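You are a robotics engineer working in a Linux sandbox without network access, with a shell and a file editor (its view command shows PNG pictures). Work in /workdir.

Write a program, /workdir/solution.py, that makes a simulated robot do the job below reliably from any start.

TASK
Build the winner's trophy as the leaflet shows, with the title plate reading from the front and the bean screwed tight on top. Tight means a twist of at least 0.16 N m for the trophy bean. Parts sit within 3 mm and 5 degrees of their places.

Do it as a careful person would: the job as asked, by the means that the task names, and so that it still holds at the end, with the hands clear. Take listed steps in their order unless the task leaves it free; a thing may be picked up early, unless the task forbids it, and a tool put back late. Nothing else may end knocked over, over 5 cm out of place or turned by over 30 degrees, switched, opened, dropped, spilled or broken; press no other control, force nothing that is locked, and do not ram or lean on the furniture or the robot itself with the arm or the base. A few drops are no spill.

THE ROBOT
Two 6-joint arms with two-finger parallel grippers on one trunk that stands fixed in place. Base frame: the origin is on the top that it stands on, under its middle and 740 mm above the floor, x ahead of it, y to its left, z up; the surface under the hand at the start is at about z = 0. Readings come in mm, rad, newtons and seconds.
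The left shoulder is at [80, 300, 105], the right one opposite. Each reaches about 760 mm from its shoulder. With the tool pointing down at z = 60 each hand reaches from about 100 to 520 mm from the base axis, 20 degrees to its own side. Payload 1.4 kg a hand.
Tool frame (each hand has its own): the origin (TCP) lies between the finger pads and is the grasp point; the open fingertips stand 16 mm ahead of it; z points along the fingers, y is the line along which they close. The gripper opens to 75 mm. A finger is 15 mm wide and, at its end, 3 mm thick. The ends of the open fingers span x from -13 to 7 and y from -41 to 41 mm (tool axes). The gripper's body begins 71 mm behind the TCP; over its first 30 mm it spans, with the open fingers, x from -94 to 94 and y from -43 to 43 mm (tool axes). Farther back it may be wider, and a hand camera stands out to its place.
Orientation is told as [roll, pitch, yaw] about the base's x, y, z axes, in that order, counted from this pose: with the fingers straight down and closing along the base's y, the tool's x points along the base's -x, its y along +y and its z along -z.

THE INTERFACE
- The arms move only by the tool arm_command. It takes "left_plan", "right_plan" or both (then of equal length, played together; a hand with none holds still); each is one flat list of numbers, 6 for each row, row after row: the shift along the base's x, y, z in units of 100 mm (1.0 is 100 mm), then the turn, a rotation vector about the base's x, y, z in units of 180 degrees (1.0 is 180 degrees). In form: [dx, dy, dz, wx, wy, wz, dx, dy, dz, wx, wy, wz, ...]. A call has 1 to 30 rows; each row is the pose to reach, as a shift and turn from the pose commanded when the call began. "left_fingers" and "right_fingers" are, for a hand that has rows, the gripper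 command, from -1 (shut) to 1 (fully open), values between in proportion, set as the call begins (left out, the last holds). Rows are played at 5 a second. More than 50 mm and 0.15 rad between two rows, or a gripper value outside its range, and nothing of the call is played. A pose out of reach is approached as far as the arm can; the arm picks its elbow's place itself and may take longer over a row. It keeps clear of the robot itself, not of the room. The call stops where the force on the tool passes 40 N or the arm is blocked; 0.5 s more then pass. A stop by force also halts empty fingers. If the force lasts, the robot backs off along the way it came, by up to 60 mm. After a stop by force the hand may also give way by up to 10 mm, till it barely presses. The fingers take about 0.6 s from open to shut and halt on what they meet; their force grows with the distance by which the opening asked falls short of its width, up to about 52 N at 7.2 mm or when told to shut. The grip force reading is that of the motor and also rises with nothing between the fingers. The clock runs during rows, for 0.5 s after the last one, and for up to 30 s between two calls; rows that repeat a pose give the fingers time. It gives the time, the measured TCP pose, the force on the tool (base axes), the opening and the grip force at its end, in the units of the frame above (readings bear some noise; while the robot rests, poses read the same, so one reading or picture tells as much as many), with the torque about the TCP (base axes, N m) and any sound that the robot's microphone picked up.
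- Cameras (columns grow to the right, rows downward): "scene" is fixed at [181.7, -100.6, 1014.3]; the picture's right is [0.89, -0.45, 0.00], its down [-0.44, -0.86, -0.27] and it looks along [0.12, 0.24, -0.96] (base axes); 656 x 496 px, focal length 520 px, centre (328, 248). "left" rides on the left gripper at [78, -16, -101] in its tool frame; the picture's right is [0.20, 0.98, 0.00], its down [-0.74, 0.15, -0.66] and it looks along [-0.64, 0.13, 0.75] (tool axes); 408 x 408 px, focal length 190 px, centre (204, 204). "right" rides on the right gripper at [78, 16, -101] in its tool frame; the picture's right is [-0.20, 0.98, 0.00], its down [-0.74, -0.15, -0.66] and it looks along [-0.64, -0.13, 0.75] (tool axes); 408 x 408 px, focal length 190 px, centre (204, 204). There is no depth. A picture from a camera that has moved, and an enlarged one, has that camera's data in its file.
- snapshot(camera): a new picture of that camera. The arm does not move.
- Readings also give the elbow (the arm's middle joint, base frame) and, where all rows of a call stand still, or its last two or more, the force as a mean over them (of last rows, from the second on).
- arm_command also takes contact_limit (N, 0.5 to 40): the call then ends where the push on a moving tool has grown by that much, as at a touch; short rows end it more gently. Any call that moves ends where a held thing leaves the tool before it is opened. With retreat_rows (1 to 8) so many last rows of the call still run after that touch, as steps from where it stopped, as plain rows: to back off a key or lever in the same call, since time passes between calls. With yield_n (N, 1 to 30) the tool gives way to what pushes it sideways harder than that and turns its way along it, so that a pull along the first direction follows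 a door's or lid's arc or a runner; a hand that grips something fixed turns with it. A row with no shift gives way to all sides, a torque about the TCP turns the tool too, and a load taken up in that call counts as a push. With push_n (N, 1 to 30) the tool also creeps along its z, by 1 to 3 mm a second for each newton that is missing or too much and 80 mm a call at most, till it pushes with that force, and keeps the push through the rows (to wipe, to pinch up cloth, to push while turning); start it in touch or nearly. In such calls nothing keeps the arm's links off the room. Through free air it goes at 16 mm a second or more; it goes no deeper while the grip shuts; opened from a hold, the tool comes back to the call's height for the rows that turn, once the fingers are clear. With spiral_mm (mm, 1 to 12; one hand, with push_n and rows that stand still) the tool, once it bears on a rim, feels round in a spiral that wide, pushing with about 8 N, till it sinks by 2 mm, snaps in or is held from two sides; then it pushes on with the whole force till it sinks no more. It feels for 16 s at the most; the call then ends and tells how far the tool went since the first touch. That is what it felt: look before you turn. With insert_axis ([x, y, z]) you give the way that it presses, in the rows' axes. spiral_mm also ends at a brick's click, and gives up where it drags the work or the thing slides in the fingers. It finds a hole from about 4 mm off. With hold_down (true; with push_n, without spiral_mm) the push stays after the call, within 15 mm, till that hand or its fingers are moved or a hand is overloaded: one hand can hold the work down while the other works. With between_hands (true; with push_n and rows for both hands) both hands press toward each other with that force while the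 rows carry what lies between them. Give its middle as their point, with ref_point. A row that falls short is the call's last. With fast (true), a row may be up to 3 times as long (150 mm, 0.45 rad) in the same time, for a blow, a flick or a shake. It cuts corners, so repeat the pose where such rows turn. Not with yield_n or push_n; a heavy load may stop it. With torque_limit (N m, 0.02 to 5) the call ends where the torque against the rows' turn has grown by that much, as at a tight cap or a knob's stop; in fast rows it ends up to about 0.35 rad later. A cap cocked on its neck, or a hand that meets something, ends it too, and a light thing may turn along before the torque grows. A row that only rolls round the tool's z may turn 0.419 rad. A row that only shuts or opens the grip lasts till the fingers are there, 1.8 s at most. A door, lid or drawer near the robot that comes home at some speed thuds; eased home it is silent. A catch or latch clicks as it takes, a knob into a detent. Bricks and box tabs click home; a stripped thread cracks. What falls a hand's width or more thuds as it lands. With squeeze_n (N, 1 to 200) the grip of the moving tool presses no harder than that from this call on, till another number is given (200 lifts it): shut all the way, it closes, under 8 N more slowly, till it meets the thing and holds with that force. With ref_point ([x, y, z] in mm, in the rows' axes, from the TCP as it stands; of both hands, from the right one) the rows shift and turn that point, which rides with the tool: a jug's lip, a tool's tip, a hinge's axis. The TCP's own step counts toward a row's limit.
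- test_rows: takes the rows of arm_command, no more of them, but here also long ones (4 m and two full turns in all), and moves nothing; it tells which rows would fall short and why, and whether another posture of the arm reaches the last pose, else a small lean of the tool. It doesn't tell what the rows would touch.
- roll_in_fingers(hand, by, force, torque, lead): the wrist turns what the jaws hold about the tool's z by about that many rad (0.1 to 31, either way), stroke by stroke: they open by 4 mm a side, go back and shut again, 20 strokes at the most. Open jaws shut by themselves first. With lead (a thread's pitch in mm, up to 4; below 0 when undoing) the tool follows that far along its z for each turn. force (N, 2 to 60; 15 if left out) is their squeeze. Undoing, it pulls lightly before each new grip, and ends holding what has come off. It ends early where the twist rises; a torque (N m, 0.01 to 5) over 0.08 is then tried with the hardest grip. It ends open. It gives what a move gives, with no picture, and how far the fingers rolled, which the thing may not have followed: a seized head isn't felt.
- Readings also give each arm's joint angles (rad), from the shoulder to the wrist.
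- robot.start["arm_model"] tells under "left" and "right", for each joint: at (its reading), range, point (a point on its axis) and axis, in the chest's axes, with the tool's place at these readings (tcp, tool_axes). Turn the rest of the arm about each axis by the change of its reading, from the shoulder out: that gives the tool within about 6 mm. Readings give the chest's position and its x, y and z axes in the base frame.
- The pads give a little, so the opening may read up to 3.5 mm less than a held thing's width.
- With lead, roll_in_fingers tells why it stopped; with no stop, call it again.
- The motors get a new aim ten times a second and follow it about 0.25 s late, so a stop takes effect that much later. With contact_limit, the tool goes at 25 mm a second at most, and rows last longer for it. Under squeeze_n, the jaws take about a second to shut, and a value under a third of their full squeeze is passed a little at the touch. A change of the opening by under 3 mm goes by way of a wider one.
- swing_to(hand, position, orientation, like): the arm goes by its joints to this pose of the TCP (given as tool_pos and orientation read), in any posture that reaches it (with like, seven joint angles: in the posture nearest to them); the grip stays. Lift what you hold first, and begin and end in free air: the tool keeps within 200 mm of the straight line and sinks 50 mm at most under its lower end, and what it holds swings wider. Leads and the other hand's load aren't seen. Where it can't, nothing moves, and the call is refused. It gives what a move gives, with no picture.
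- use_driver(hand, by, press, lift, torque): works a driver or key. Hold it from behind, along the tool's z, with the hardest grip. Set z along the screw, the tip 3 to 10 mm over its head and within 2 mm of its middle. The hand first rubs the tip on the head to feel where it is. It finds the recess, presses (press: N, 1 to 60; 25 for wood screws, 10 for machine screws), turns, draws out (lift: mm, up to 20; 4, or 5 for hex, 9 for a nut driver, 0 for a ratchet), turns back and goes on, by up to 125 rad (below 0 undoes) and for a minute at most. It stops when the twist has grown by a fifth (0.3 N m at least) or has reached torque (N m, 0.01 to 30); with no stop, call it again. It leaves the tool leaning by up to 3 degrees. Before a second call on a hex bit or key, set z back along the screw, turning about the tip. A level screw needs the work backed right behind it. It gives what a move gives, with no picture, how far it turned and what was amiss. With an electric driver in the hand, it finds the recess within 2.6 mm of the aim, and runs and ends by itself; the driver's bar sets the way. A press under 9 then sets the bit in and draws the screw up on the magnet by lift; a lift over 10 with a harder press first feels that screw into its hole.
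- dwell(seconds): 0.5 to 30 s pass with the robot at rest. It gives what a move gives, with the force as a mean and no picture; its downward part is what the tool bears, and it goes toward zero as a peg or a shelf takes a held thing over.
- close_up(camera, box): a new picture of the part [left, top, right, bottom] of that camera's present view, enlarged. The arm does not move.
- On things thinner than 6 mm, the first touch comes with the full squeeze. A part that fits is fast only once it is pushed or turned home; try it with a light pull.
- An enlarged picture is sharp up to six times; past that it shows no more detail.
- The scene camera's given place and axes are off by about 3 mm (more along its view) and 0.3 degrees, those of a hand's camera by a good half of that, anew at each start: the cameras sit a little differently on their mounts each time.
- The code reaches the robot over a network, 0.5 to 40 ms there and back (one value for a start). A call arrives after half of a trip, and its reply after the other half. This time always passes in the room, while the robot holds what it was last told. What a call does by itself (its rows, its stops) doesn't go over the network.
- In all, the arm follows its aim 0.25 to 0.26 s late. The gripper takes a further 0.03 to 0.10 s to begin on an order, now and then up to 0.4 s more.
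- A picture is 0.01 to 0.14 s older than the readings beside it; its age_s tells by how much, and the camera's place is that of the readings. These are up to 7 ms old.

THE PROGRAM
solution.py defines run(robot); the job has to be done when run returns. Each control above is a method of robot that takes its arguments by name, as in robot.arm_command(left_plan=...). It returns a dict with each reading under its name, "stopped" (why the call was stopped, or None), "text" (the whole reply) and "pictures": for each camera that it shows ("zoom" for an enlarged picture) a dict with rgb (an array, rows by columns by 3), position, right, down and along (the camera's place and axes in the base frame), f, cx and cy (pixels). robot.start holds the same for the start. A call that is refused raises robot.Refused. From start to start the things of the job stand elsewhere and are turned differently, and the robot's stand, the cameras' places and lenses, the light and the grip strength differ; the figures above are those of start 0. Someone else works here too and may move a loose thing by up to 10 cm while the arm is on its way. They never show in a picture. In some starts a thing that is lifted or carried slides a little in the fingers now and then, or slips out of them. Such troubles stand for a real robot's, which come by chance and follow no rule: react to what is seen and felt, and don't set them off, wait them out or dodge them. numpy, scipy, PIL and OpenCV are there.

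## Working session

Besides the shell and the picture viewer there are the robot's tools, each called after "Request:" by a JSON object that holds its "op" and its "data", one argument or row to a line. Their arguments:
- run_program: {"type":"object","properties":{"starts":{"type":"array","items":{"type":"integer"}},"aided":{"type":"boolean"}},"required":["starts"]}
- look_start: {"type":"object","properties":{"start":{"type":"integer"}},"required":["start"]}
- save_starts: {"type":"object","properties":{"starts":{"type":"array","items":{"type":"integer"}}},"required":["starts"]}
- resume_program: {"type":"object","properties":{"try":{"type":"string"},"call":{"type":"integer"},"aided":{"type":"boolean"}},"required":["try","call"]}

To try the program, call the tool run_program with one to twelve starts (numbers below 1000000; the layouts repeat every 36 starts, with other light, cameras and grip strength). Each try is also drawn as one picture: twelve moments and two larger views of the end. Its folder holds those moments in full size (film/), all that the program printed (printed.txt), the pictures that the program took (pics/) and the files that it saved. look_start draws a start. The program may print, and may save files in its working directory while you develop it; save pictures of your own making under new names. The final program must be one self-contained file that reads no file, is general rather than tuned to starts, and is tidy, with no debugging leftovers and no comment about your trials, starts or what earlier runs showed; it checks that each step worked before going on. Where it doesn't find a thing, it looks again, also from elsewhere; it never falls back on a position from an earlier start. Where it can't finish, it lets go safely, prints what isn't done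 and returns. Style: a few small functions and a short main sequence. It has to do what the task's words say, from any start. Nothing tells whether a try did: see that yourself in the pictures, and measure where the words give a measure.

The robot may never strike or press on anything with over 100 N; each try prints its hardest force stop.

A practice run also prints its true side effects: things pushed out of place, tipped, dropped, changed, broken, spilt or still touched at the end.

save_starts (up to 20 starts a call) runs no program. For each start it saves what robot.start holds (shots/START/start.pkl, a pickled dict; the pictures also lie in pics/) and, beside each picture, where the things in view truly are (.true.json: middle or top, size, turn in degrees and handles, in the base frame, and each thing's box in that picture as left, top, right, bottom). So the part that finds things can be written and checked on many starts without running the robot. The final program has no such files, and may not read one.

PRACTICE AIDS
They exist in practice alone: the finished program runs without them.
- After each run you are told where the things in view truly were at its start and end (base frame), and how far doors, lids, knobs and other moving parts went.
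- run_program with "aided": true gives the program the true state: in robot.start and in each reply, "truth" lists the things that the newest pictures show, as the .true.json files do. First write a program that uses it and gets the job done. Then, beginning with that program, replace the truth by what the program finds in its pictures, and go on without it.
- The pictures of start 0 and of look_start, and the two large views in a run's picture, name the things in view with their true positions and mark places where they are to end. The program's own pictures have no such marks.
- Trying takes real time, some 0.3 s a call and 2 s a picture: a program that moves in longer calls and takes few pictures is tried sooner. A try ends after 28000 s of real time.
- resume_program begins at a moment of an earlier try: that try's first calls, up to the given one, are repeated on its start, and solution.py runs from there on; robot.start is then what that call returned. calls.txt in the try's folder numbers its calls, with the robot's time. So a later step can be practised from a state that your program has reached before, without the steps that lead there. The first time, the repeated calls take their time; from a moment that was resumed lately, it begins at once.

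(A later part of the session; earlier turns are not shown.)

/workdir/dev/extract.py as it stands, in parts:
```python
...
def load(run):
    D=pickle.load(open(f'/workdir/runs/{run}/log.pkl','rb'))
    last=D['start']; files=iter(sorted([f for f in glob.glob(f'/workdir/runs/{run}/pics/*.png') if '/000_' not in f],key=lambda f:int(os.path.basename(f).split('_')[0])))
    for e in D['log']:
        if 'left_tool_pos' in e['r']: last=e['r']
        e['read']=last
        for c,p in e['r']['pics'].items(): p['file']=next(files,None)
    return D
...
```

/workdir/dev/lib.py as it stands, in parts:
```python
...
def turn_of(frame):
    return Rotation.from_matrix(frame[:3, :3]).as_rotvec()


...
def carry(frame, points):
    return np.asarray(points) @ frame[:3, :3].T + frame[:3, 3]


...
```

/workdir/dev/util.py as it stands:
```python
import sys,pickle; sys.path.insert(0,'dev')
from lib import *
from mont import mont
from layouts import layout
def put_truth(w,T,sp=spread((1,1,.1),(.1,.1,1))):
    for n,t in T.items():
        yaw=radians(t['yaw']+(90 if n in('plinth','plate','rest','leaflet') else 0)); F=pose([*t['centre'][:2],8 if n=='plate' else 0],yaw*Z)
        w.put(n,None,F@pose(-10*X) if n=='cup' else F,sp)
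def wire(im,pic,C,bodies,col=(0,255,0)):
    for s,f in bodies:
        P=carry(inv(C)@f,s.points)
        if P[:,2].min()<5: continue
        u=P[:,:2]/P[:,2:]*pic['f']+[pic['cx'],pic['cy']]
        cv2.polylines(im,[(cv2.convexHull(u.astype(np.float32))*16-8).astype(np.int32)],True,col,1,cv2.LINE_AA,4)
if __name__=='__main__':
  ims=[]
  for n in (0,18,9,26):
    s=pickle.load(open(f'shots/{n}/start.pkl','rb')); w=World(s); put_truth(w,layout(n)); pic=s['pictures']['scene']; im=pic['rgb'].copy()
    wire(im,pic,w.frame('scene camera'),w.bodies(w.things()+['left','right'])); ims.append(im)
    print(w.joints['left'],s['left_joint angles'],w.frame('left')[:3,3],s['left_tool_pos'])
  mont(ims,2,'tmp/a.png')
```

```bash
cd /workdir; python - <<'E'
import sys; sys.path.insert(0,'dev')
from extract import *
D=load('016_start4')
for e in D['log']:
    T={t['name'].split()[-1]:t for t in e['r'].get('truth') or []}
    if 23<=e['n']<=55 and 'plate' in T and e['tree']:
        F=e['tree']['plate'][1]; t=T['plate']; print(e['n'],carry(F,(0,0,18)),np.degrees(turn_of(F)),t['centre'],t['yaw'],t['tilt'],t['foot_top_z'],'tcp',e['hands']['left'][:3,3],'plinth',e['tree']['plinth'][1][:3,3])
E
cat src/g_motion.py | sed -n 60,150p
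```

```text
24 [366.47 274.05  26.  ] [-0.04 -0.22 -5.07] [368.0, 276.0, 26.0] -95.0 0 [8.0, 44.0] tcp [365.25 272.72  46.7 ] plinth [290.52  50.96  -0.  ]
27 [366.56 273.7   94.78] [-0.04  0.36 -5.27] [368.0, 276.0, 95.0] -96.0 1 [77.0, 113.0] tcp [366.41 271.51 115.84] plinth [290.52  50.97  -0.  ]
29 [239.12  52.17  96.34] [-0.15 -0.03  0.34] [239.0, 50.0, 100.0] -91.0 9 [76.0, 125.0] tcp [237.12  51.18 123.65] plinth [290.52  50.97  -0.  ]
30 [240.5   51.55  95.68] [-1.38 -1.09  0.07] [239.0, 50.0, 100.0] -91.0 9 [76.0, 125.0] tcp [238.13  51.77 123.09] plinth [290.56  50.83  -0.  ]
34 [240.57  51.55  72.72] [ 0.21  0.02 -0.16] [241.0, 50.0, 78.0] -91.0 8 [54.0, 101.0] tcp [238.74  51.01 100.15] plinth [290.56  50.83  -0.  ]
35 [242.47  48.23  70.06] [-1.19 -0.55 -0.56] [241.0, 50.0, 78.0] -91.0 8 [54.0, 101.0] tcp [239.79  51.    99.81] plinth [290.55  50.83  -0.  ]
39 [240.04  50.62  73.65] [ 0.05 -0.04 -0.57] [238.0, 52.0, 81.0] -91.0 6 [59.0, 104.0] tcp [237.63  52.73 103.47] plinth [290.55  50.83  -0.  ]
40 [240.19  49.63  73.74] [-1.34 -0.14 -0.93] [238.0, 53.0, 81.0] -91.0 6 [59.0, 104.0] tcp [237.91  52.79 103.32] plinth [290.59  50.84  -0.  ]
44 [240.48  50.67  73.98] [-0.06 -0.04  0.24] [238.0, 53.0, 82.0] -90.0 5 [60.0, 103.0] tcp [238.19  53.12 103.63] plinth [290.59  50.84  -0.  ]
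45 [240.24  50.38  74.28] [-0.59 -0.06  0.09] [237.0, 52.0, 82.0] -90.0 5 [60.0, 103.0] tcp [238.07  53.05 103.64] plinth [290.68  50.88  -0.  ]
49 [242.36  50.93  72.19] [ 0.09 -0.09 -0.21] [241.0, 54.0, 80.0] -90.0 4 [59.0, 101.0] tcp [240.18  53.27 101.59] plinth [290.68  50.88  -0.  ]
50 [243.    51.02  72.15] [-0.06 -0.17 -0.2 ] [241.0, 54.0, 80.0] -90.0 4 [59.0, 101.0] tcp [240.8   53.45 101.5 ] plinth [290.67  50.87  -0.  ]
52 [240.99  50.82  62.3 ] [-0.18 -0.2   0.03] [239.0, 54.0, 70.0] -90.0 4 [49.0, 91.0] tcp [238.76  53.3   91.65] plinth [290.67  50.87  -0.  ]

def in_steps(hand, start, end):
    """Postures from start (left out) to end, each within one row of the one before."""
    tools = [chain(hand, start + (end - start) * t)[6] for t in np.linspace(0, 1, 6)]
    pace = max(max(norm((a - b)[:3, 3]) / 32, norm(turn_of(a @ inv(b))) / 0.09) for a, b in zip(tools, tools[1:]))
    count = int(5 * pace) + 1
    return [start + (end - start) * t for t in np.arange(1, count + 1) / count]


class Drive:
    """What an arm was last told, which way its joints were going, and how far they hang under their commands."""

    def __init__(self, world, hand):
        self.aim, self.command = world.joints[hand], chain(hand, world.motors[hand])[6]
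        self.lead, self.sag = np.zeros(6), np.zeros(6)


class Rig:
    """The robot, moved and read through the filter."""

    def __init__(self, robot):
        self.robot, self.reply, self.world = robot, robot.start, World(robot.start)
        self.drives = {hand: Drive(self.world, hand) for hand in SIDE}
        self.lenses = {name: View(self.world, name, picture) for name, picture in robot.start["pictures"].items()}

    def call(self, control, **arguments):
        try:
            reply = getattr(self.robot, control)(**arguments)
        except self.robot.Refused as refusal:
            raise Trouble(f"{control} was refused: {refusal}") from refusal
        if "left_tool_pos" in reply:
            self.reply = reply
            self.world.read(reply)
        return reply

    def play(self, hand, way, touching=False, **options):
        """Runs through joint postures, leading each joint by its friction. Gives the reason for a stop, if any.

        The joints are soft: where a move may touch something, aiming past it makes a gentle push.
        """
        world, drive = self.world, self.drives[hand]
        last = drive.aim if touching else world.joints[hand]
        postures = [joints for a, b in zip([last, *way], way) for joints in in_steps(hand, a, b)]
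        for first in range(0, len(postures), 29):
            part, origin, start, rows = postures[first:first + 29], drive.command, last, []
            for joints in part:
                change = np.where(abs(part[-1] - start) + abs(joints - start) > 0.004, joints - last, 0)
                drive.lead, last = np.clip(drive.lead + change / 0.0015, -1, 1), joints
                drive.command = chain(hand, joints + drive.sag + drive.lead * (FRICTION + BACKLASH))[6]
                rows.append(np.r_[(drive.command - origin)[:3, 3] / 100, turn_of(drive.command @ inv(origin)) / pi])
                world.follow(hand, np.where(abs(joints - part[-1]) > 0.012, joints, world.motors[hand]))
            reply = self.call("arm_command", **{hand + "_plan": np.ravel(rows + rows[-1:]).tolist()}, **options)
            drive.aim = last
            if reply["stopped"]:
                self.drives[hand] = Drive(world, hand)
                return reply["stopped"]
            if not touching:
                drive.sag += (last + drive.lead * BACKLASH - world.motors[hand]) * min(0.35 + 3 * norm(last - start), 0.8)
        return None

    def line(self, hand, *tools, step=25.0, touching=False, **options):
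        """Moves the tool along straight lines."""
        starts = [self.world.links(hand, self.drives[hand].aim if touching else None)[6], *tools]
        postures = [self.world.solve(hand, tool, 0.0) for a, b in zip(starts, tools) for tool in between(a, b, step, 0.08)]
        if any(joints is None for joints in postures):
            raise Trouble(f"the {hand} arm cannot reach along its way")
        return self.play(hand, postures, touching, **options)

    def settle(self, hand, tool, within=0.4, **options):
        """Moves straight to a pose and takes up what the joints' friction has left over."""
        for _ in range(3):
            stopped = self.line(hand, tool, **options)
            if stopped or norm((self.world.frame(hand) - tool)[:3, 3]) < within:
                return stopped
        return None

    def travel(self, hand, goal, **options):
        """Moves to a posture by a way that keeps clear of everything and well above the loose parts."""
        start, space = self.world.joints[hand], Space(self.world, hand, floor=50)
        margin = min(space.room(start), space.room(goal), 28.0) * 0.8 - 0.5
        if self.play(hand, space.route(start, goal, margin)[1:], **options):
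            raise Trouble(f"the {hand} arm was stopped on its way: {self.reply['stopped']}")

    def fingers(self, hand, opening, squeeze=200):
        self.play(hand, [self.drives[hand].aim] * (6 if opening == 0 else 2), touching=True,
                  squeeze_n=squeeze, **{hand + "_fingers": min(opening / 37.5 - 1, 1)})
        return self.world.opening[hand]

    def view(self, camera, point=None, radius=0.0):
        """A new picture; with a point, enlarged round it. None if that is out of the camera's field."""
        if point is None:
```

```bash
cd /workdir && wc -l src/*.py dev/*.py && cat src/a_geometry.py src/b_shapes.py
```

```text
   116 src/a_geometry.py
    32 src/b_shapes.py
    89 src/c_arms.py
   142 src/d_world.py
   174 src/e_outlines.py
   175 src/g_motion.py
    34 src/h_views.py
    99 src/i_plans.py
    62 dev/base.py
    27 dev/cal0.py
     9 dev/cal1.py
    27 dev/cal2.py
    37 dev/cal3.py
    27 dev/cal4.py
    24 dev/e1.py
    19 dev/e2.py
    22 dev/e3.py
    20 dev/e4.py
    31 dev/e5.py
    22 dev/e6.py
    26 dev/e7.py
    20 dev/e8.py
    51 dev/extract.py
    31 dev/fake.py
    15 dev/fing0.py
    64 dev/fing1.py
    60 dev/fit0.py
     5 dev/fr0.py
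    14 dev/fr1.py
    15 dev/fr2.py
    42 dev/hooks.py
    13 dev/layouts.py
   861 dev/lib.py
   100 dev/m1.py
    19 dev/models.py
     7 dev/mont.py
    13 dev/mv.py
    17 dev/ov.py
    22 dev/plan0.py
    29 dev/plinth0.py
    15 dev/plinth1.py
    26 dev/replay.py
    57 dev/shapefit.py
    39 dev/shapes0.py
     9 dev/shots.py
    21 dev/util.py
    35 dev/zooms.py
  2814 total
"""Builds the winner's trophy: the plate into its slot, seven parts onto the rod, the bean on top.

One Kalman filter holds the places of all things together with the errors of the arms and
cameras. Outlines fitted to the pictures feed it, and every move is aimed through it.
Units are mm and rad, poses are 4 x 4 matrices.
"""
import itertools
from math import acos, asin, atan2, hypot, pi, radians

import cv2
import numpy as np
from numpy.linalg import inv, norm
from scipy.ndimage import gaussian_filter1d
from scipy.spatial import ConvexHull
from scipy.spatial.transform import Rotation

# ---------------------------------------------------------------- geometry

X, Y, Z = np.eye(3)


def pose(shift=(0, 0, 0), turn=(0, 0, 0)):
    result = np.eye(4)
    result[:3, :3] = cv2.Rodrigues(np.array(turn, float))[0]
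    result[:3, 3] = shift
    return result


def turn_of(frame):
    return Rotation.from_matrix(frame[:3, :3]).as_rotvec()


def yaw_of(frame):
    return atan2(frame[1, 0], frame[0, 0])


def wrap(angle):
    return (angle + pi) % (2 * pi) - pi


def carry(frame, points):
    return np.asarray(points) @ frame[:3, :3].T + frame[:3, 3]


def raised(frame, height):
    return pose(height * Z) @ frame


def adjoint(frame):
    """Maps a small shift and turn in this frame to the same motion in the base frame."""
    axes, (x, y, z) = frame[:3, :3], frame[:3, 3]
    result = np.kron(np.eye(2), axes)
    result[:3, 3:] = np.array([[0, -z, y], [z, 0, -x], [-y, x, 0]]) @ axes
    return result


def between(start, end, step=30.0, angle=0.1):
    """Poses along the straight way from start (left out) to end."""
    shift, turn = end[:3, 3] - start[:3, 3], turn_of(inv(start) @ end)
    count = int(max(norm(shift) / step, norm(turn) / angle)) + 1
    return [pose(shift * t) @ start @ pose(turn=turn * t) for t in np.arange(1, count + 1) / count]


class Solid:
    """A convex body: its corners, its faces and a ball around it."""

    def __init__(self, points):
        hull = ConvexHull(points)
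        self.points = points[hull.vertices]
        self.faces = np.unique(hull.equations.round(5), axis=0)
        self.middle = (points.min(0) + points.max(0)) / 2
        self.radius = norm(points - self.middle, axis=1).max()

    def heights(self, points):
        return points @ self.faces[:, :3].T + self.faces[:, 3]

    def blocks(self, eye, points, margin):
        """Which of the sight lines from the eye to the points pass through this body."""
        near, far = self.heights(eye) - margin, self.heights(points) - margin
        share = near / (near - far + 1e-9)
        enter = np.where(near > 0, np.where(far < 0, share, 2), 0).max(1)
        return enter < np.where((near <= 0) & (far > 0), share, 1).min(1)


def ring(radius, z, x=0.0, flat=1.0, count=48):
    angle = np.arange(count) * 2 * pi / count
    return np.c_[x + radius * np.cos(angle), flat * radius * np.sin(angle), np.full(count, z)]


def lathe(*profile, **options):
    return Solid(np.vstack([ring(radius, z, **options) for radius, z in profile]))


def corners(xs, ys, zs):
    return np.array(list(itertools.product(xs, ys, zs)), float)


def block(*spans):
    return Solid(corners(*spans))


def clearance(movers, fixed, enough=40.0):
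    """A lower bound of the distance between two lists of (solid, frame), told up to `enough`."""
    if not movers or not fixed:
        return enough
    balls = [np.array([[*carry(f, s.middle), s.radius] for s, f in group]) for group in (movers, fixed)]
    apart = norm(balls[0][:, None, :3] - balls[1][:, :3], axis=2) - balls[0][:, 3:] - balls[1][:, 3]
    for i, j in np.argwhere(apart < enough):
        (a, frame_a), (b, frame_b) = movers[i], fixed[j]
        relative = inv(frame_a) @ frame_b
        gap = b.heights(carry(inv(relative), a.points)).min(0).max()
        if gap < enough:
            enough = min(enough, max(gap, a.heights(carry(relative, b.points)).min(0).max()))
    return enough


# ---------------------------------------------------------------- the things

ROD_X, ROD_TOP, PLINTH_TOP, SLOT_X = 12.0, 211.5, 42.0, -50.0
ORDER = ["foot", "column", "collar", "stem", "saucer", "cup", "lid"]
HEIGHT = dict(foot=18, column=34, collar=12, stem=20, saucer=20, cup=38, lid=17, bean=58, plate=36)
BEAN = [(16 * np.cos(t), 33.3 + 24.5 * np.sin(t)) for t in np.linspace(-1.2, 1.5, 12)]
HANDLE = [((37.8 + (7 + 3.3 * np.cos(b)) * np.cos(a)), 3.3 * np.sin(b), 23.5 + (7 + 3.3 * np.cos(b)) * np.sin(a))
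          for a in np.linspace(-pi / 2, pi / 2, 9) for b in np.linspace(-pi / 2, pi / 2, 5)]
SOLIDS = dict(
    plinth=[Solid(np.vstack([corners((-x, x), (-y, y), zs) for x, y, zs in
                             ((65, 57, (3, 41)), (64, 58, (3, 41)), (64, 57, (2, PLINTH_TOP)))])),
            block((SLOT_X - 6, SLOT_X + 6), (-50, 50), (PLINTH_TOP, 51)),
            lathe((3.8, PLINTH_TOP), (3.8, 209.8), (2.9, ROD_TOP), x=ROD_X)],
    foot=[lathe((28, 0), (28, 9.3), (18, 18))],
    column=[lathe((14.5, 0), (16.5, 8.5), (17, 17), (16.5, 25.5), (14.5, 34))],
    collar=[lathe((18.5, 0), (21, 2), (21, 10), (18.5, 12))],
    stem=[lathe((12.4, 0), (13, 0.6), (13, 19.4), (12.4, 20))],
    saucer=[lathe((15, 0), (42, 9), (42, 12.2)), lathe((14, 12.2), (14, 19), (13.2, 20))],
    cup=[lathe((15, 0), (27, 13.5), (29, 38)), Solid(np.vstack([HANDLE, corners((27,), (-2.3, 2.3), (13.2, 33.8))]))],
    lid=[lathe((29, 2), (29, 4), (12, 8)), lathe((12, 8), (12, 15.5), (11, 17))],
    bean=[lathe((12, 0), (8.3, 14)), lathe(*BEAN, flat=0.7, count=32)],
    plate=[block((-1.5, 1.5), (-45, 45), (0, 36))],
    rest=[block((-22, 22), (-52, 52), (0, 8)), block((-5.7, 5.7), (-51, 51), (8, 17))],
    leaflet=[Solid(np.vstack([corners((-96, 96), (-210, 210), (0,)), corners((57,), (-210, 210), (265,))]))],
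    stand=[lathe((52, 0), (52, 40), count=16), Solid(np.vstack([ring(36, 40, count=8), ring(30, 750, -300, count=8)]))])
RIMS = dict(plinth=[corners((SLOT_X - 6, SLOT_X + 6), (-50, 50), (51,)), ring(2.9, ROD_TOP, ROD_X)],
            plate=[corners((-1.5, 1.5), ys, zs) for ys, zs in (((-45, 45), (36,)), ((45,), (0, 36)), ((-45,), (0, 36)))],
            rest=[corners((-22, 22), (-52, 52), (8,)), corners((-5.7, 5.7), (-51, 51), (17,))],
            foot=[ring(4.8, 18)],
            column=[ring(14.5, 34), ring(4.7, 34)], collar=[ring(21, 10), ring(5, 12)], stem=[ring(4.7, 20)],
            saucer=[ring(5, 20)], cup=[ring(29, 38)], lid=[ring(4.7, 17)])
```

```bash
cd /workdir && cat src/c_arms.py src/d_world.py
```

```text
# ---------------------------------------------------------------- the arms

SIDE = dict(left=1, right=-1)
OTHER = dict(left="right", right="left")
DOWN = pose(turn=pi * Y)
AXES = (Z, Y, Y, Y, Z, X)
STEPS = [pose(), pose(20 * X), pose(264 * Z, -pi / 2 * Y), pose((245, 0, 60)), pose(74 * X), pose()]
FLANGE = pose(turn=pi / 2 * Y) @ pose((44, 0, 166.3))
LOW = np.array([-2.58, -1.536, 0.035, -1.536, -1.45, -2.06])
HIGH = np.array([2.58, 2.06, 3.054, 1.536, 1.45, 2.06])
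FRICTION = np.array([3.3, 10, 7.5, 8, 8.5, 4.5]) / 1000  # how far a motor trails its command
BACKLASH = np.array([3.2, 0.9, 0.3, 0.5, 1.4, 1.2]) / 1000  # how far a link trails its motor
# Spreads of an arm's errors: joint zeros, sag, place of its base, of its tool, and a passing remainder.
ARM_SPREAD = np.r_[[0.01] * 3, [0.035] * 3, [0.008] * 3, [6] * 3, 0.005, 0.012, 0.005, [1.5] * 3, [0.005] * 3,
                   [0.8] * 3, [0.003] * 3]
LINKS = [[lathe((48, -105), (48, 45), count=12)], [block((-38, 38), (-45, 45), (-35, 300))],
         [Solid(np.vstack([corners((-35, 60), (-45, 45), (-35, 95)), corners((280,), (-38, 38), (25, 95))]))],
         [block((-30, 108), (-36, 36), (-34, 85))], [], []]
PALM = [block((-96, 6), (-43, 43), (-97, -70)), lathe((34, -215), (34, -97), x=-44, count=12),
        block((-94, -70), (-15, 15), (-125, -95))]
TIP = [(16, -4.5, 4.5, 1.6), (15.2, -6, 6.3, 2.7), (-12, -28.7, 7, 6.9)]
ROOT = [(-12, -28.7, 7, 6.9), (-55, -60, 7, 25), (-70, -60, 7, 25)]
SPUR = [(-42, -50, 7, 8), (-56, -96, 7, 14), (-70, -96, 7, 14)]
CORNER = np.array([7.0, 0, 16.0])  # the lowest point of a tilted finger


def finger_piece(sections, side, pad=0.0):
    """From sections of (z, least x, greatest x, thickness)."""
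    return Solid(np.vstack([corners(xs, (side * pad, side * (pad + thick)), (z,)) for z, *xs, thick in sections]))


FINGERS = {side: [finger_piece(piece, side) for piece in (TIP, ROOT, SPUR)] for side in (1, -1)}
SOLIDS["fingertips"] = [finger_piece(TIP, side, 37.6) for side in (1, -1)]
LENSES = {hand: [block((68, 100), (-17 * side - 16, -17 * side + 16), (-124, -96)),
                 block((-15, 80), (-24, 24), (-128, -113))] for hand, side in SIDE.items()}


def chain(hand, joints, base=np.eye(4)):
    """The frames of the six links and of the tool."""
    frames = [pose((60, 300 * SIDE[hand], 105)) @ base]
    for step, axis, angle in zip(STEPS, AXES, joints):
        frames.append(frames[-1] @ step @ pose(turn=axis * angle))
    return frames[1:] + [frames[-1] @ FLANGE]


def joints_for(hand, tool):
    """The joint angles at which the readings give this tool pose, or None."""
    wrist = tool @ inv(FLANGE)
    x, y, z = wrist[:3, 3] - (60, 300 * SIDE[hand], 105)
    swing = atan2(y, x)
    axes = pose(turn=-swing * Z) @ wrist
    pitch = atan2(-axes[2, 0], axes[0, 0])
    out, up = hypot(x, y) - 20 - 74 * np.cos(pitch), z + 74 * np.sin(pitch)
    span, forearm = hypot(out, up), hypot(245, 60)
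    if not 15 < span < 264 + forearm - 3:
        return None
    shoulder = atan2(out, up) - acos((264 ** 2 + span ** 2 - forearm ** 2) / (528 * span))
    elbow = pi - acos((264 ** 2 + forearm ** 2 - span ** 2) / (528 * forearm)) + atan2(60, 245)
    return np.array([swing, shoulder, elbow, pitch - shoulder - elbow + pi / 2,
                     asin(np.clip(axes[1, 0], -1, 1)), atan2(-axes[1, 2], axes[1, 1])])


def true_chain(hand, joints, errors):
    """The chain with the arm's errors, and the load on the three joints that sag."""
    frames = chain(hand, joints)
    reach = [frame[:2, 3] @ frames[0][:2, 0] for frame in frames]
    load = [np.dot([0, 0, 1.4, 0.7, 0.7, 0.4, 0.3], np.subtract(reach, reach[1])) / 800,
            np.dot([0, 0, 0, 0.7, 0.7, 0.4, 0.3], np.subtract(reach, reach[2])) / 500,
            np.dot([0, 0, 0, 0, 0.5, 0.1, 0.3], np.subtract(reach, reach[3])) / 100]
    frames = chain(hand, joints + errors[:6] + np.r_[0, (0.006 + errors[6:9]) * load, 0, 0],
                   pose(errors[9:12], errors[12:15]))
    frames[6] = frames[6] @ pose(*(errors[15:21] + errors[21:]).reshape(2, 3))
    return frames, load


def hand_bodies(hand, tool, opening):
    fingers = [(piece, tool @ pose(side * opening / 2 * Y)) for side in FINGERS for piece in FINGERS[side]]
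    return fingers + [(solid, tool) for solid in PALM + LENSES[hand]]


def link_bodies(frames):
    return [(solid, frame) for solids, frame in zip(LINKS, frames) for solid in solids]


def pointing(heading, tilt):
    """The tool closing level, with its fingers tilted from straight down toward the heading."""
    return pose(turn=heading * Z) @ pose(turn=-tilt * Y) @ DOWN


# ---------------------------------------------------------------- what is known of the world

def spread(shift, turn):
    """Six standard deviations from mm and degrees, each one number or three."""
    return np.r_[np.ones(3) * shift, np.radians(np.ones(3) * turn)]


def tool_reading(reply, hand):
    frame = pose(reply[hand + "_tool_pos"], Rotation.from_euler("xyz", reply[hand + "_orientation"]).as_rotvec())
    return frame @ DOWN


def camera_reading(picture):
    frame = pose(picture["position"])
    frame[:3, :3] = Rotation.from_matrix(np.c_[picture["right"], picture["down"], picture["along"]]).as_matrix()
    return frame


class World:
    """A tree of frames (hands, cameras, things) whose errors one Kalman filter estimates."""

    def __init__(self, start):
        self.state, self.cov = np.zeros(0), np.zeros((0, 0))
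        self.slots, self.tree, self.give = {}, {}, {}
        self.motors, self.joints, self.opening = {}, {}, {}
        for hand in SIDE:
            self.renew(hand, ARM_SPREAD)
            mount = inv(tool_reading(start, hand)) @ camera_reading(start["pictures"][hand])
            self.put(hand + " camera", hand, mount, spread((1.1, 1.1, 1.8), 0.2))
        self.put("scene camera", None, camera_reading(start["pictures"]["scene"]), spread((3, 3, 8), 0.3))
        self.put("stand", None, pose(), spread(0, 0))
        self.read(start)

    def renew(self, name, deviations):
        """Forgets the estimate of a node's error."""
        if name not in self.slots:
            self.slots[name] = len(self.state) + np.arange(len(deviations))
            self.state, self.cov = np.pad(self.state, (0, len(deviations))), np.pad(self.cov, (0, len(deviations)))
        slots = self.slots[name]
        self.state[slots] = self.cov[slots] = self.cov[:, slots] = 0
        self.loosen(name, deviations)

    def loosen(self, name, deviations):
        self.cov[self.slots[name], self.slots[name]] += np.square(deviations)

    def put(self, name, parent, place, deviations):
        self.tree[name], self.give[name] = (parent, place), deviations
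        self.renew(name, deviations)

    def hand_over(self, name, parent, deviations):
        """Leaves a thing where it is, but lets it move with another parent from now on."""
        self.put(name, parent, inv(self.frame(parent)) @ self.frame(name), deviations)

    def follow(self, hand, motors):
        """Moves the links after the motors, through the backlash; the passing error fades on the way."""
        before = self.joints.get(hand, motors)
        self.motors[hand], self.joints[hand] = motors, np.clip(before, motors - BACKLASH, motors + BACKLASH)
        moved = norm(self.joints[hand] - before)
        slots, keep = self.slots[hand][21:], np.exp(-moved / 0.6 - min(0.05, 5 * moved))
        self.state[slots] *= keep
        self.cov[slots] *= keep
        self.cov[:, slots] *= keep
        self.cov[slots, slots] += (1 - keep ** 2) * ARM_SPREAD[21:] ** 2

    def read(self, reply):
        for hand, side in SIDE.items():
            swing, shoulder, _, elbow, pitch, sway, roll = reply[hand + "_joint angles"]
            self.follow(hand, np.array([-side * swing, shoulder, elbow, pitch, side * (sway - pi / 2), -side * roll]))
            self.opening[hand] = reply[hand + "_opening"]

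    def links(self, hand, joints=None):
        return true_chain(hand, self.joints[hand] if joints is None else joints, self.state[self.slots[hand]])[0]

    def frame(self, name):
        if name is None:
            return np.eye(4)
        if name in SIDE:
            return self.links(name)[6]
        parent, place = self.tree[name]
        return self.frame(parent) @ place @ pose(*self.state[self.slots[name]].reshape(2, 3))

    def jacobian(self, name):
        """How the frame moves with each error, as a motion in the base frame."""
        result = np.zeros((6, len(self.state)))
        if name in SIDE:
            frames, load = true_chain(name, self.joints[name], self.state[self.slots[name]])
            hinges = np.array([adjoint(frame)[:, 3:] @ axis for frame, axis in zip(frames, AXES)]).T
            base, tool = adjoint(pose(frames[0][:3, 3])), adjoint(frames[6])
            result[:, self.slots[name]] = np.hstack([hinges, hinges[:, 1:4] * load, base, tool, tool])
        elif name is not None:
            result = self.jacobian(self.tree[name][0])
            result[:, self.slots[name]] = adjoint(self.frame(name))
        return result

    def doubt(self, name, other, point):
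        """The covariance of a point of one frame as seen from another."""
        motion = adjoint(pose(-point))[:3] @ (self.jacobian(name) - self.jacobian(other))
        return motion @ self.cov @ motion.T

    def gain(self, motion, info, trust=1.0):
        cross = self.cov @ motion.T / trust
        return cross @ inv(np.eye(len(info)) + info @ motion @ cross)

    def learn(self, name, camera, motion, info, pull):
        """The Kalman update. A surprise is put down to the thing having shifted or to the arm's play."""
        hand = self.tree[camera][0]
        for share in 0.15 * 1.5 ** np.arange(8):
            if pull @ motion @ (self.gain(motion, info, 0.01) - self.gain(motion, info)) @ pull < 13:
                break
            self.loosen(name, share * self.give[name])
            if hand:
                self.loosen(hand, 2 * share * ARM_SPREAD * (np.arange(len(ARM_SPREAD)) >= 21))
        gain = self.gain(motion, info)
        self.state = self.state + gain @ pull
        cov = self.cov - gain @ info @ motion @ self.cov
        self.cov = (cov + cov.T) / 2

    def solve(self, hand, tool, margin=0.03):
        """The joint readings that truly bring the tool to this pose, or None."""
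        aim = tool
        for _ in range(4):
            joints = joints_for(hand, aim)
            if joints is None:
                return None
            aim = tool @ inv(self.links(hand, joints)[6]) @ aim
        return joints if (joints > LOW + margin).all() and (joints < HIGH - margin).all() else None

    def things(self, parent=...):
        return [name for name in SOLIDS if name in self.tree and parent in (..., self.tree[name][0])]

    def bodies(self, names):
        result = []
        for name in names:
            if name in SIDE:
                frames = self.links(name)
                result += hand_bodies(name, frames[6], self.opening[name]) + link_bodies(frames)
            else:
                frame = self.frame(name)
                result += [(solid, frame) for solid in SOLIDS[name]]
        return result
```

```bash
cd /workdir && cat src/e_outlines.py src/g_motion.py
```

```text
# ---------------------------------------------------------------- fitting outlines

CHANNELS = np.array([[1 / 3, 1.0, -0.6], [1 / 3, 0, 1.2], [1 / 3, -1.0, -0.6]], np.float32)


class View:
    """One picture, good for as long as its camera has not moved."""

    def __init__(self, world, camera, picture):
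        self.world, self.camera, self.rgb = world, camera + " camera", picture["rgb"]
        self.focal, self.centre = picture["f"], np.array([picture["cx"], picture["cy"]])
        self.size = np.array(self.rgb.shape[1::-1])
        self.colour = self.rgb.astype(np.float32) @ CHANNELS

    def project(self, points):
        """Pixels and depths of points in the base frame."""
        local = carry(inv(self.world.frame(self.camera)), points)
        return local[..., :2] / np.maximum(local[..., 2:], 1) * self.focal + self.centre, local[..., 2]

    def within(self, pixels, border=3):
        return ((pixels > border) & (pixels < self.size - border)).all(-1)

    def slopes(self, points):
        """How the pixels change with the points: n x 2 x 3."""
        pixels, depth = self.project(points)
        axes = self.world.frame(self.camera)[:3, :3].T
        return (self.focal * axes[:2] - (pixels - self.centre)[..., None] * axes[2]) / depth[:, None, None]


def hidden(eye, points, bodies, margin):
    """Which points some body hides from the eye."""
    result = np.zeros(len(points), bool)
    rays = (points - eye) / norm(points - eye, axis=1, keepdims=True)
    for solid, frame in bodies:
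        middle = carry(frame, solid.middle) - eye
        near = (norm(np.cross(rays, middle), axis=1) < solid.radius + abs(margin)) & ~result
        if near.any() and solid.heights(carry(inv(frame), eye)).max() > margin:
            result[near] = solid.blocks(carry(inv(frame), eye), carry(inv(frame), points[near]), margin)
    return result


def border(view, points, step):
    """Points along the picture's outline of a convex shape, with their outward normals."""
    pixels, depth = view.project(points)
    if depth.min() < 10 or np.abs(pixels).max() > 2e4:
        return np.zeros((0, 3)), np.zeros((0, 2))
    a = cv2.convexHull(pixels.astype(np.float32), returnPoints=False).ravel()
    b = np.roll(a, -1)
    sides = pixels[b] - pixels[a]
    ends = np.r_[0, np.cumsum(norm(sides, axis=1))]
    marks = np.arange(step / 2, ends[-1], step)
    side = np.searchsorted(ends, marks) - 1
    length = np.diff(ends)[side, None]
    share = (marks - ends[side])[:, None] / length
    keep = view.within(pixels[a[side]] + share * sides[side])
    near, far = (1 - share) / depth[a[side], None], share / depth[b[side], None]
    spots = (near * points[a[side]] + far * points[b[side]]) / (near + far)
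    return spots[keep], (sides[side, ::-1] * (1, -1) / length)[keep]


def outline(view, name, step=5):
    """The visible edges of a thing: points in its own frame, and their normals in the picture."""
    world = view.world
    frame, eye = world.frame(name), world.frame(view.camera)[:3, 3]
    own, found = world.bodies([name]), []
    shapes = [(solid.points, [body for body in own if body[0] is not solid], 0.4) for solid, _ in own]
    for points, rest, margin in shapes + [(rim, own, -0.3) for rim in RIMS.get(name, [])]:
        spots, normals = border(view, carry(frame, points), step)
        found.append(np.c_[spots, normals][~hidden(eye, spots, rest, margin)])
    found = np.vstack(found)
    if name == "fingertips":
        found = found[carry(inv(frame), found[:, :3])[:, 2] > -3]
    else:
        found = found[~hidden(eye, found[:, :3], world.bodies(n for n in world.things() if n != name), 0.7)]
        found = found[~hidden(eye, found[:, :3], world.bodies(SIDE), 1.2)]
    return carry(inv(frame), found[:, :3]), found[:, 3:]


def best_shift(view, pixels, normals, doubt):
    """The shift in the picture, within its doubt, that lays the outline on the strongest edges."""
    reach = np.minimum(3.5 * np.sqrt(np.diag(doubt)) + 4, 150)
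    stride = max(1.0, reach.max() / 30)
    blurred = cv2.GaussianBlur(view.colour, (0, 0), 0.6 + 0.7 * stride)
    scale = stride / (blurred[..., :1] + 25) / 8
    across, along = (cv2.Sobel(blurred, -1, *order) * scale for order in ((1, 0), (0, 1)))
    shifts = np.stack(np.meshgrid(*[np.arange(-r, r, stride) for r in reach]), -1).reshape(-1, 2)
    few = slice(None, None, len(pixels) // 150 + 1)
    spots = pixels[few] + shifts[:, None]
    u, v = np.clip(spots, 0, view.size - 1).astype(int).transpose(2, 0, 1)
    a, b, (nu, nv) = across[v, u], along[v, u], normals[few].T[..., None].astype(np.float32)
    edge = np.maximum(norm(a * nu + b * nv, axis=2) - norm(b * nu - a * nv, axis=2), 0) * view.within(spots)
    far = np.einsum("ni,ij,nj->n", shifts, inv(doubt + 4 * np.eye(2)), shifts)
    return shifts[np.argmax((edge / (edge + 0.04)).mean(1) - 0.006 * far)]


def nearest_edges(view, pixels, normals, width):
    """For each outline point the offset of the likeliest edge along its normal, and that edge's strength."""
    offsets = np.arange(-3 * width - 2, 3 * width + 2.1, 0.5)
    line = pixels[:, None] + offsets[:, None] * normals[:, None] - 0.5
    profile = sum(cv2.remap(view.colour, (line + k * normals[:, None, ::-1] * (1, -1)).astype(np.float32), None,
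                            cv2.INTER_LINEAR, borderMode=cv2.BORDER_REPLICATE) for k in range(-2, 3)) / 5
    slope = norm(gaussian_filter1d(profile, 2.2, axis=1, order=1, mode="nearest"), axis=2)
    slope *= 2 / (profile[..., 0].mean(1, keepdims=True) + 25)
    before, here, after = slope[:, :-2], slope[:, 1:-1], slope[:, 2:]
    strength = here ** 2 / (here ** 2 + 0.025 ** 2) * ((here >= before) & (here > after))
    choice = (strength * here ** 0.3 * np.exp(-offsets[1:-1] ** 2 / (2 * width ** 2))).argmax(1)
    before, here, after, strength = (a[np.arange(len(pixels)), choice] for a in (before, here, after, strength))
    return offsets[choice + 1] + np.clip((before - after) / (before - 2 * here + after - 1e-9), -1, 1) / 4, strength


def agreement(normals, good):
    """The share of an outline that lies on edges, in the direction in which it is worst."""
    weights = (normals @ np.linalg.eigh(normals.T @ normals)[1]) ** 2
    return ((good @ weights + 4 * good.mean()) / (weights.sum(0) + 4)).min()


def pixel_rows(view, points, normals, middle):
    """How far outline points move along their normals for a small shift and turn about the middle."""
    pull = np.einsum("ni,nij->nj", normals, view.slopes(points))
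    return np.c_[pull, np.cross(points - middle, pull)]


def fit(view, name, needed=0.6):
    """Lays a thing's outline on the picture and, if it sits well, lets the filter learn from that.

    Gives the share of the outline that lies on edges, or None if too little of it is in sight.
    """
    world = view.world
    spots, normals = outline(view, name)
    if len(spots) < 12:
        return None
    points = carry(world.frame(name), spots)
    middle = points.mean(0)
    slope, ray = view.slopes(middle[None])[0], middle - world.frame(view.camera)[:3, 3]
    per_mm = norm(slope[0])
    doubt = slope @ world.doubt(name, view.camera, middle) @ slope.T + per_mm ** 2 * np.eye(2)
    shift = best_shift(view, view.project(points)[0], normals, 2 * doubt)
    warp = pixel_rows(view, points, normals, middle)
    warp -= normals @ np.linalg.lstsq(normals, warp)[0]
    # Each picture has errors of its own, most of all in the distance that it tells by size.
    noise = np.r_[spread(hypot(0.15, 0.3 / per_mm), 0.2), hypot(0.25, 0.08 * per_mm) / np.std(warp[:, :3] @ ray)]
    world.renew("picture", noise)
    prior, finest, width = world.state.copy(), 1.5 * max(1, per_mm / 4), 0
    for count in itertools.count():
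        if count % 3 == 1:
            spots, normals = outline(view, name)
            if len(spots) < 12:
                world.state = prior
                return None
        motion = adjoint(pose(-middle)) @ (world.jacobian(name) - world.jacobian(view.camera))
        if count == 0:
            doubt = np.sqrt(((warp @ motion @ world.cov) * (warp @ motion)).sum(1).max())
            width = np.clip(3 * doubt, 3 * finest, 10 * finest)
        own = world.slots["picture"]
        motion[:, own] = np.c_[np.eye(6), np.r_[ray, 0, 0, 0]]
        points = carry(world.frame(name), spots)
        rows = pixel_rows(view, points, normals, middle)
        lead = shift * (count == 0) + normals * (rows @ motion[:, own] @ world.state[own])[:, None]
        offset, strength = nearest_edges(view, view.project(points)[0] + lead, normals, width)
        weight = strength / (1 + (offset / (0.8 * width)) ** 2) ** 2
        weight *= min(1, 20 / (weight.sum() + 1e-9)) / (0.35 * min(width, 3 * finest)) ** 2
        miss = offset + normals @ shift * (count == 0) + rows @ (motion @ (world.state - prior))
        evidence = motion, rows.T @ (rows * weight[:, None]), rows.T @ (weight * miss)
        world.state = prior + world.gain(*evidence[:2], trust=0.15) @ evidence[2]
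        if width == finest:
            break
        width = max(0.85 * width, finest)
    world.state, share = prior, agreement(normals, (np.abs(offset) < 0.8 * width) & (strength > 0.4))
    if share >= needed:
        world.loosen("picture", 8 * (1 - share) * noise)
        world.learn(name, view.camera, *evidence)
    return share


# ---------------------------------------------------------------- moving

class Trouble(Exception):
    """A step did not work out."""


FLOOR = (block((-900, 1200), (-1200, 1200), (-50, 0)), np.eye(4))


class Space:
    """Tells how far an arm, with what it holds, stays from everything else."""

    def __init__(self, world, hand, opening=None, ignore=(), load=None, floor=None):
        self.world, self.hand = world, hand
        self.opening = world.opening[hand] if opening is None else opening
        load = {name: inv(world.frame(hand)) @ world.frame(name) for name in world.things(hand)} if load is None else load
        self.load = [(solid, grip) for name, grip in load.items() for solid in SOLIDS[name]]
        self.fixed = world.bodies(n for n in world.things() + [OTHER[hand]] if n not in (*ignore, *load))
        self.floor = [] if floor is None else [(FLOOR[0], pose(floor * Z))]

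    def room(self, joints, enough=40.0):
        frames = self.world.links(self.hand, joints)
        hand = hand_bodies(self.hand, frames[6], self.opening) + [(s, frames[6] @ grip) for s, grip in self.load]
        links = link_bodies(frames)
        enough = clearance(hand + links[1:], self.fixed, enough)
        enough = clearance(hand + links[3:], self.floor, enough)
        return clearance(hand, links[:2], enough)

    def open_way(self, start, end, margin):
        count = int(np.abs(end - start) @ (560, 560, 480, 260, 200, 140) / 25) + 1
        return all(self.room(start + (end - start) * t, margin) >= margin for t in np.linspace(0, 1, count + 1)[::-1])

    def route(self, start, goal, margin):
        """Corners of a free way between two postures, from two trees that grow toward each other."""
        chance, trees = np.random.default_rng(0), [[[start]], [[goal]]]
        high = np.array([0, -0.25, 1.5, 0.9, 0, 0])
        for count in range(400):
            grown, other = trees[count % 2], trees[1 - count % 2]
            way = grown[0]
            if count:
                aim = start + (goal - start) * chance.random(6)
                aim += (high - aim) * chance.random() * (0, 1, 1, 1, 1, 1) + chance.normal(0, 0.1 + count / 500, 6)
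                way = min(grown, key=lambda w: norm(w[-1] - aim))
                aim = way[-1] + (np.clip(aim, LOW + 0.05, HIGH - 0.05) - way[-1]) * chance.uniform(0.4, 1)
                if not self.open_way(way[-1], aim, margin):
                    continue
                way = way + [aim]
                grown.append(way)
            rest = min(other, key=lambda w: norm(w[-1] - way[-1]))
            if self.open_way(way[-1], rest[-1], margin):
                return self.shortened((way + rest[::-1])[::-1 if count % 2 else 1], margin)
        raise Trouble(f"the {self.hand} arm finds no free way")

    def shortened(self, way, margin):
        if len(way) < 3:
            return way
        skip = next(i for i in range(len(way) - 1, 0, -1) if i == 1 or self.open_way(way[0], way[i], margin))
        return way[:1] + self.shortened(way[skip:], margin)


def in_steps(hand, start, end):
    """Postures from start (left out) to end, each within one row of the one before."""
    tools = [chain(hand, start + (end - start) * t)[6] for t in np.linspace(0, 1, 6)]
    pace = max(max(norm((a - b)[:3, 3]) / 32, norm(turn_of(a @ inv(b))) / 0.09) for a, b in zip(tools, tools[1:]))
    count = int(5 * pace) + 1
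    return [start + (end - start) * t for t in np.arange(1, count + 1) / count]


class Drive:
    """What an arm was last told, which way its joints were going, and how far they hang under their commands."""

    def __init__(self, world, hand):
        self.aim, self.command = world.joints[hand], chain(hand, world.motors[hand])[6]
        self.lead, self.sag = np.zeros(6), np.zeros(6)


class Rig:
    """The robot, moved and read through the filter."""

    def __init__(self, robot):
        self.robot, self.reply, self.world = robot, robot.start, World(robot.start)
        self.drives = {hand: Drive(self.world, hand) for hand in SIDE}
        self.lenses = {name: View(self.world, name, picture) for name, picture in robot.start["pictures"].items()}

    def call(self, control, **arguments):
        try:
            reply = getattr(self.robot, control)(**arguments)
        except self.robot.Refused as refusal:
            raise Trouble(f"{control} was refused: {refusal}") from refusal
        if "left_tool_pos" in reply:
            self.reply = reply
            self.world.read(reply)
        return reply

    def play(self, hand, way, touching=False, **options):
        """Runs through joint postures, leading each joint by its friction. Gives the reason for a stop, if any.

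        The joints are soft: where a move may touch something, aiming past it makes a gentle push.
        """
        world, drive = self.world, self.drives[hand]
        last = drive.aim if touching else world.joints[hand]
        postures = [joints for a, b in zip([last, *way], way) for joints in in_steps(hand, a, b)]
        for first in range(0, len(postures), 29):
            part, origin, start, rows = postures[first:first + 29], drive.command, last, []
            for joints in part:
                change = np.where(abs(part[-1] - start) + abs(joints - start) > 0.004, joints - last, 0)
                drive.lead, last = np.clip(drive.lead + change / 0.0015, -1, 1), joints
                drive.command = chain(hand, joints + drive.sag + drive.lead * (FRICTION + BACKLASH))[6]
                rows.append(np.r_[(drive.command - origin)[:3, 3] / 100, turn_of(drive.command @ inv(origin)) / pi])
                world.follow(hand, np.where(abs(joints - part[-1]) > 0.012, joints, world.motors[hand]))
            reply = self.call("arm_command", **{hand + "_plan": np.ravel(rows + rows[-1:]).tolist()}, **options)
            drive.aim = last
            if reply["stopped"]:
                self.drives[hand] = Drive(world, hand)
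                return reply["stopped"]
            if not touching:
                drive.sag += (last + drive.lead * BACKLASH - world.motors[hand]) * min(0.35 + 3 * norm(last - start), 0.8)
        return None

    def line(self, hand, *tools, step=25.0, touching=False, **options):
        """Moves the tool along straight lines."""
        starts = [self.world.links(hand, self.drives[hand].aim if touching else None)[6], *tools]
        postures = [self.world.solve(hand, tool, 0.0) for a, b in zip(starts, tools) for tool in between(a, b, step, 0.08)]
        if any(joints is None for joints in postures):
            raise Trouble(f"the {hand} arm cannot reach along its way")
        return self.play(hand, postures, touching, **options)

    def settle(self, hand, tool, within=0.4, **options):
        """Moves straight to a pose and takes up what the joints' friction has left over."""
        for _ in range(3):
            stopped = self.line(hand, tool, **options)
            if stopped or norm((self.world.frame(hand) - tool)[:3, 3]) < within:
                return stopped
        return None

    def travel(self, hand, goal, **options):
        """Moves to a posture by a way that keeps clear of everything and well above the loose parts."""
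        start, space = self.world.joints[hand], Space(self.world, hand, floor=50)
        margin = min(space.room(start), space.room(goal), 28.0) * 0.8 - 0.5
        if self.play(hand, space.route(start, goal, margin)[1:], **options):
            raise Trouble(f"the {hand} arm was stopped on its way: {self.reply['stopped']}")

    def fingers(self, hand, opening, squeeze=200):
        self.play(hand, [self.drives[hand].aim] * (6 if opening == 0 else 2), touching=True,
                  squeeze_n=squeeze, **{hand + "_fingers": min(opening / 37.5 - 1, 1)})
        return self.world.opening[hand]

    def view(self, camera, point=None, radius=0.0):
        """A new picture; with a point, enlarged round it. None if that is out of the camera's field."""
        if point is None:
            return View(self.world, camera, self.call("snapshot", camera=camera)["pictures"][camera])
        lens = self.lenses[camera]
        pixel, depth = lens.project(point)
        if depth < 30 or not lens.within(pixel):
            return None
        half = lens.size / 2 * np.clip(2 * radius * lens.focal / depth / lens.size.min(), 1 / 6, 1)
        middle = np.clip(pixel, half, lens.size - half)
        box = [int(round(value)) for value in (*(middle - half), *(middle + half))]
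        return View(self.world, camera, self.call("close_up", camera=camera, box=box)["pictures"]["zoom"])

    def measure(self, camera, name, spot=None, radius=None, also=(), needed=0.6):
        """Takes a close look at a thing, or at a spot on it, and fits it and the things named."""
        points = np.vstack([solid.points for solid in SOLIDS[name]])
        middle = (points.min(0) + points.max(0)) / 2
        point = carry(self.world.frame(name), middle if spot is None else spot)
        doubt = np.sqrt(np.linalg.eigvalsh(self.world.doubt(name, camera + " camera", point))[1])
        view = self.view(camera, point, (radius or 1.15 * norm(points - middle, axis=1).max()) + 3 * doubt + 3)
        if view is None:
            return None
        share = fit(view, name, needed)
        for other in also:
            fit(view, other, needed)
        return share
```

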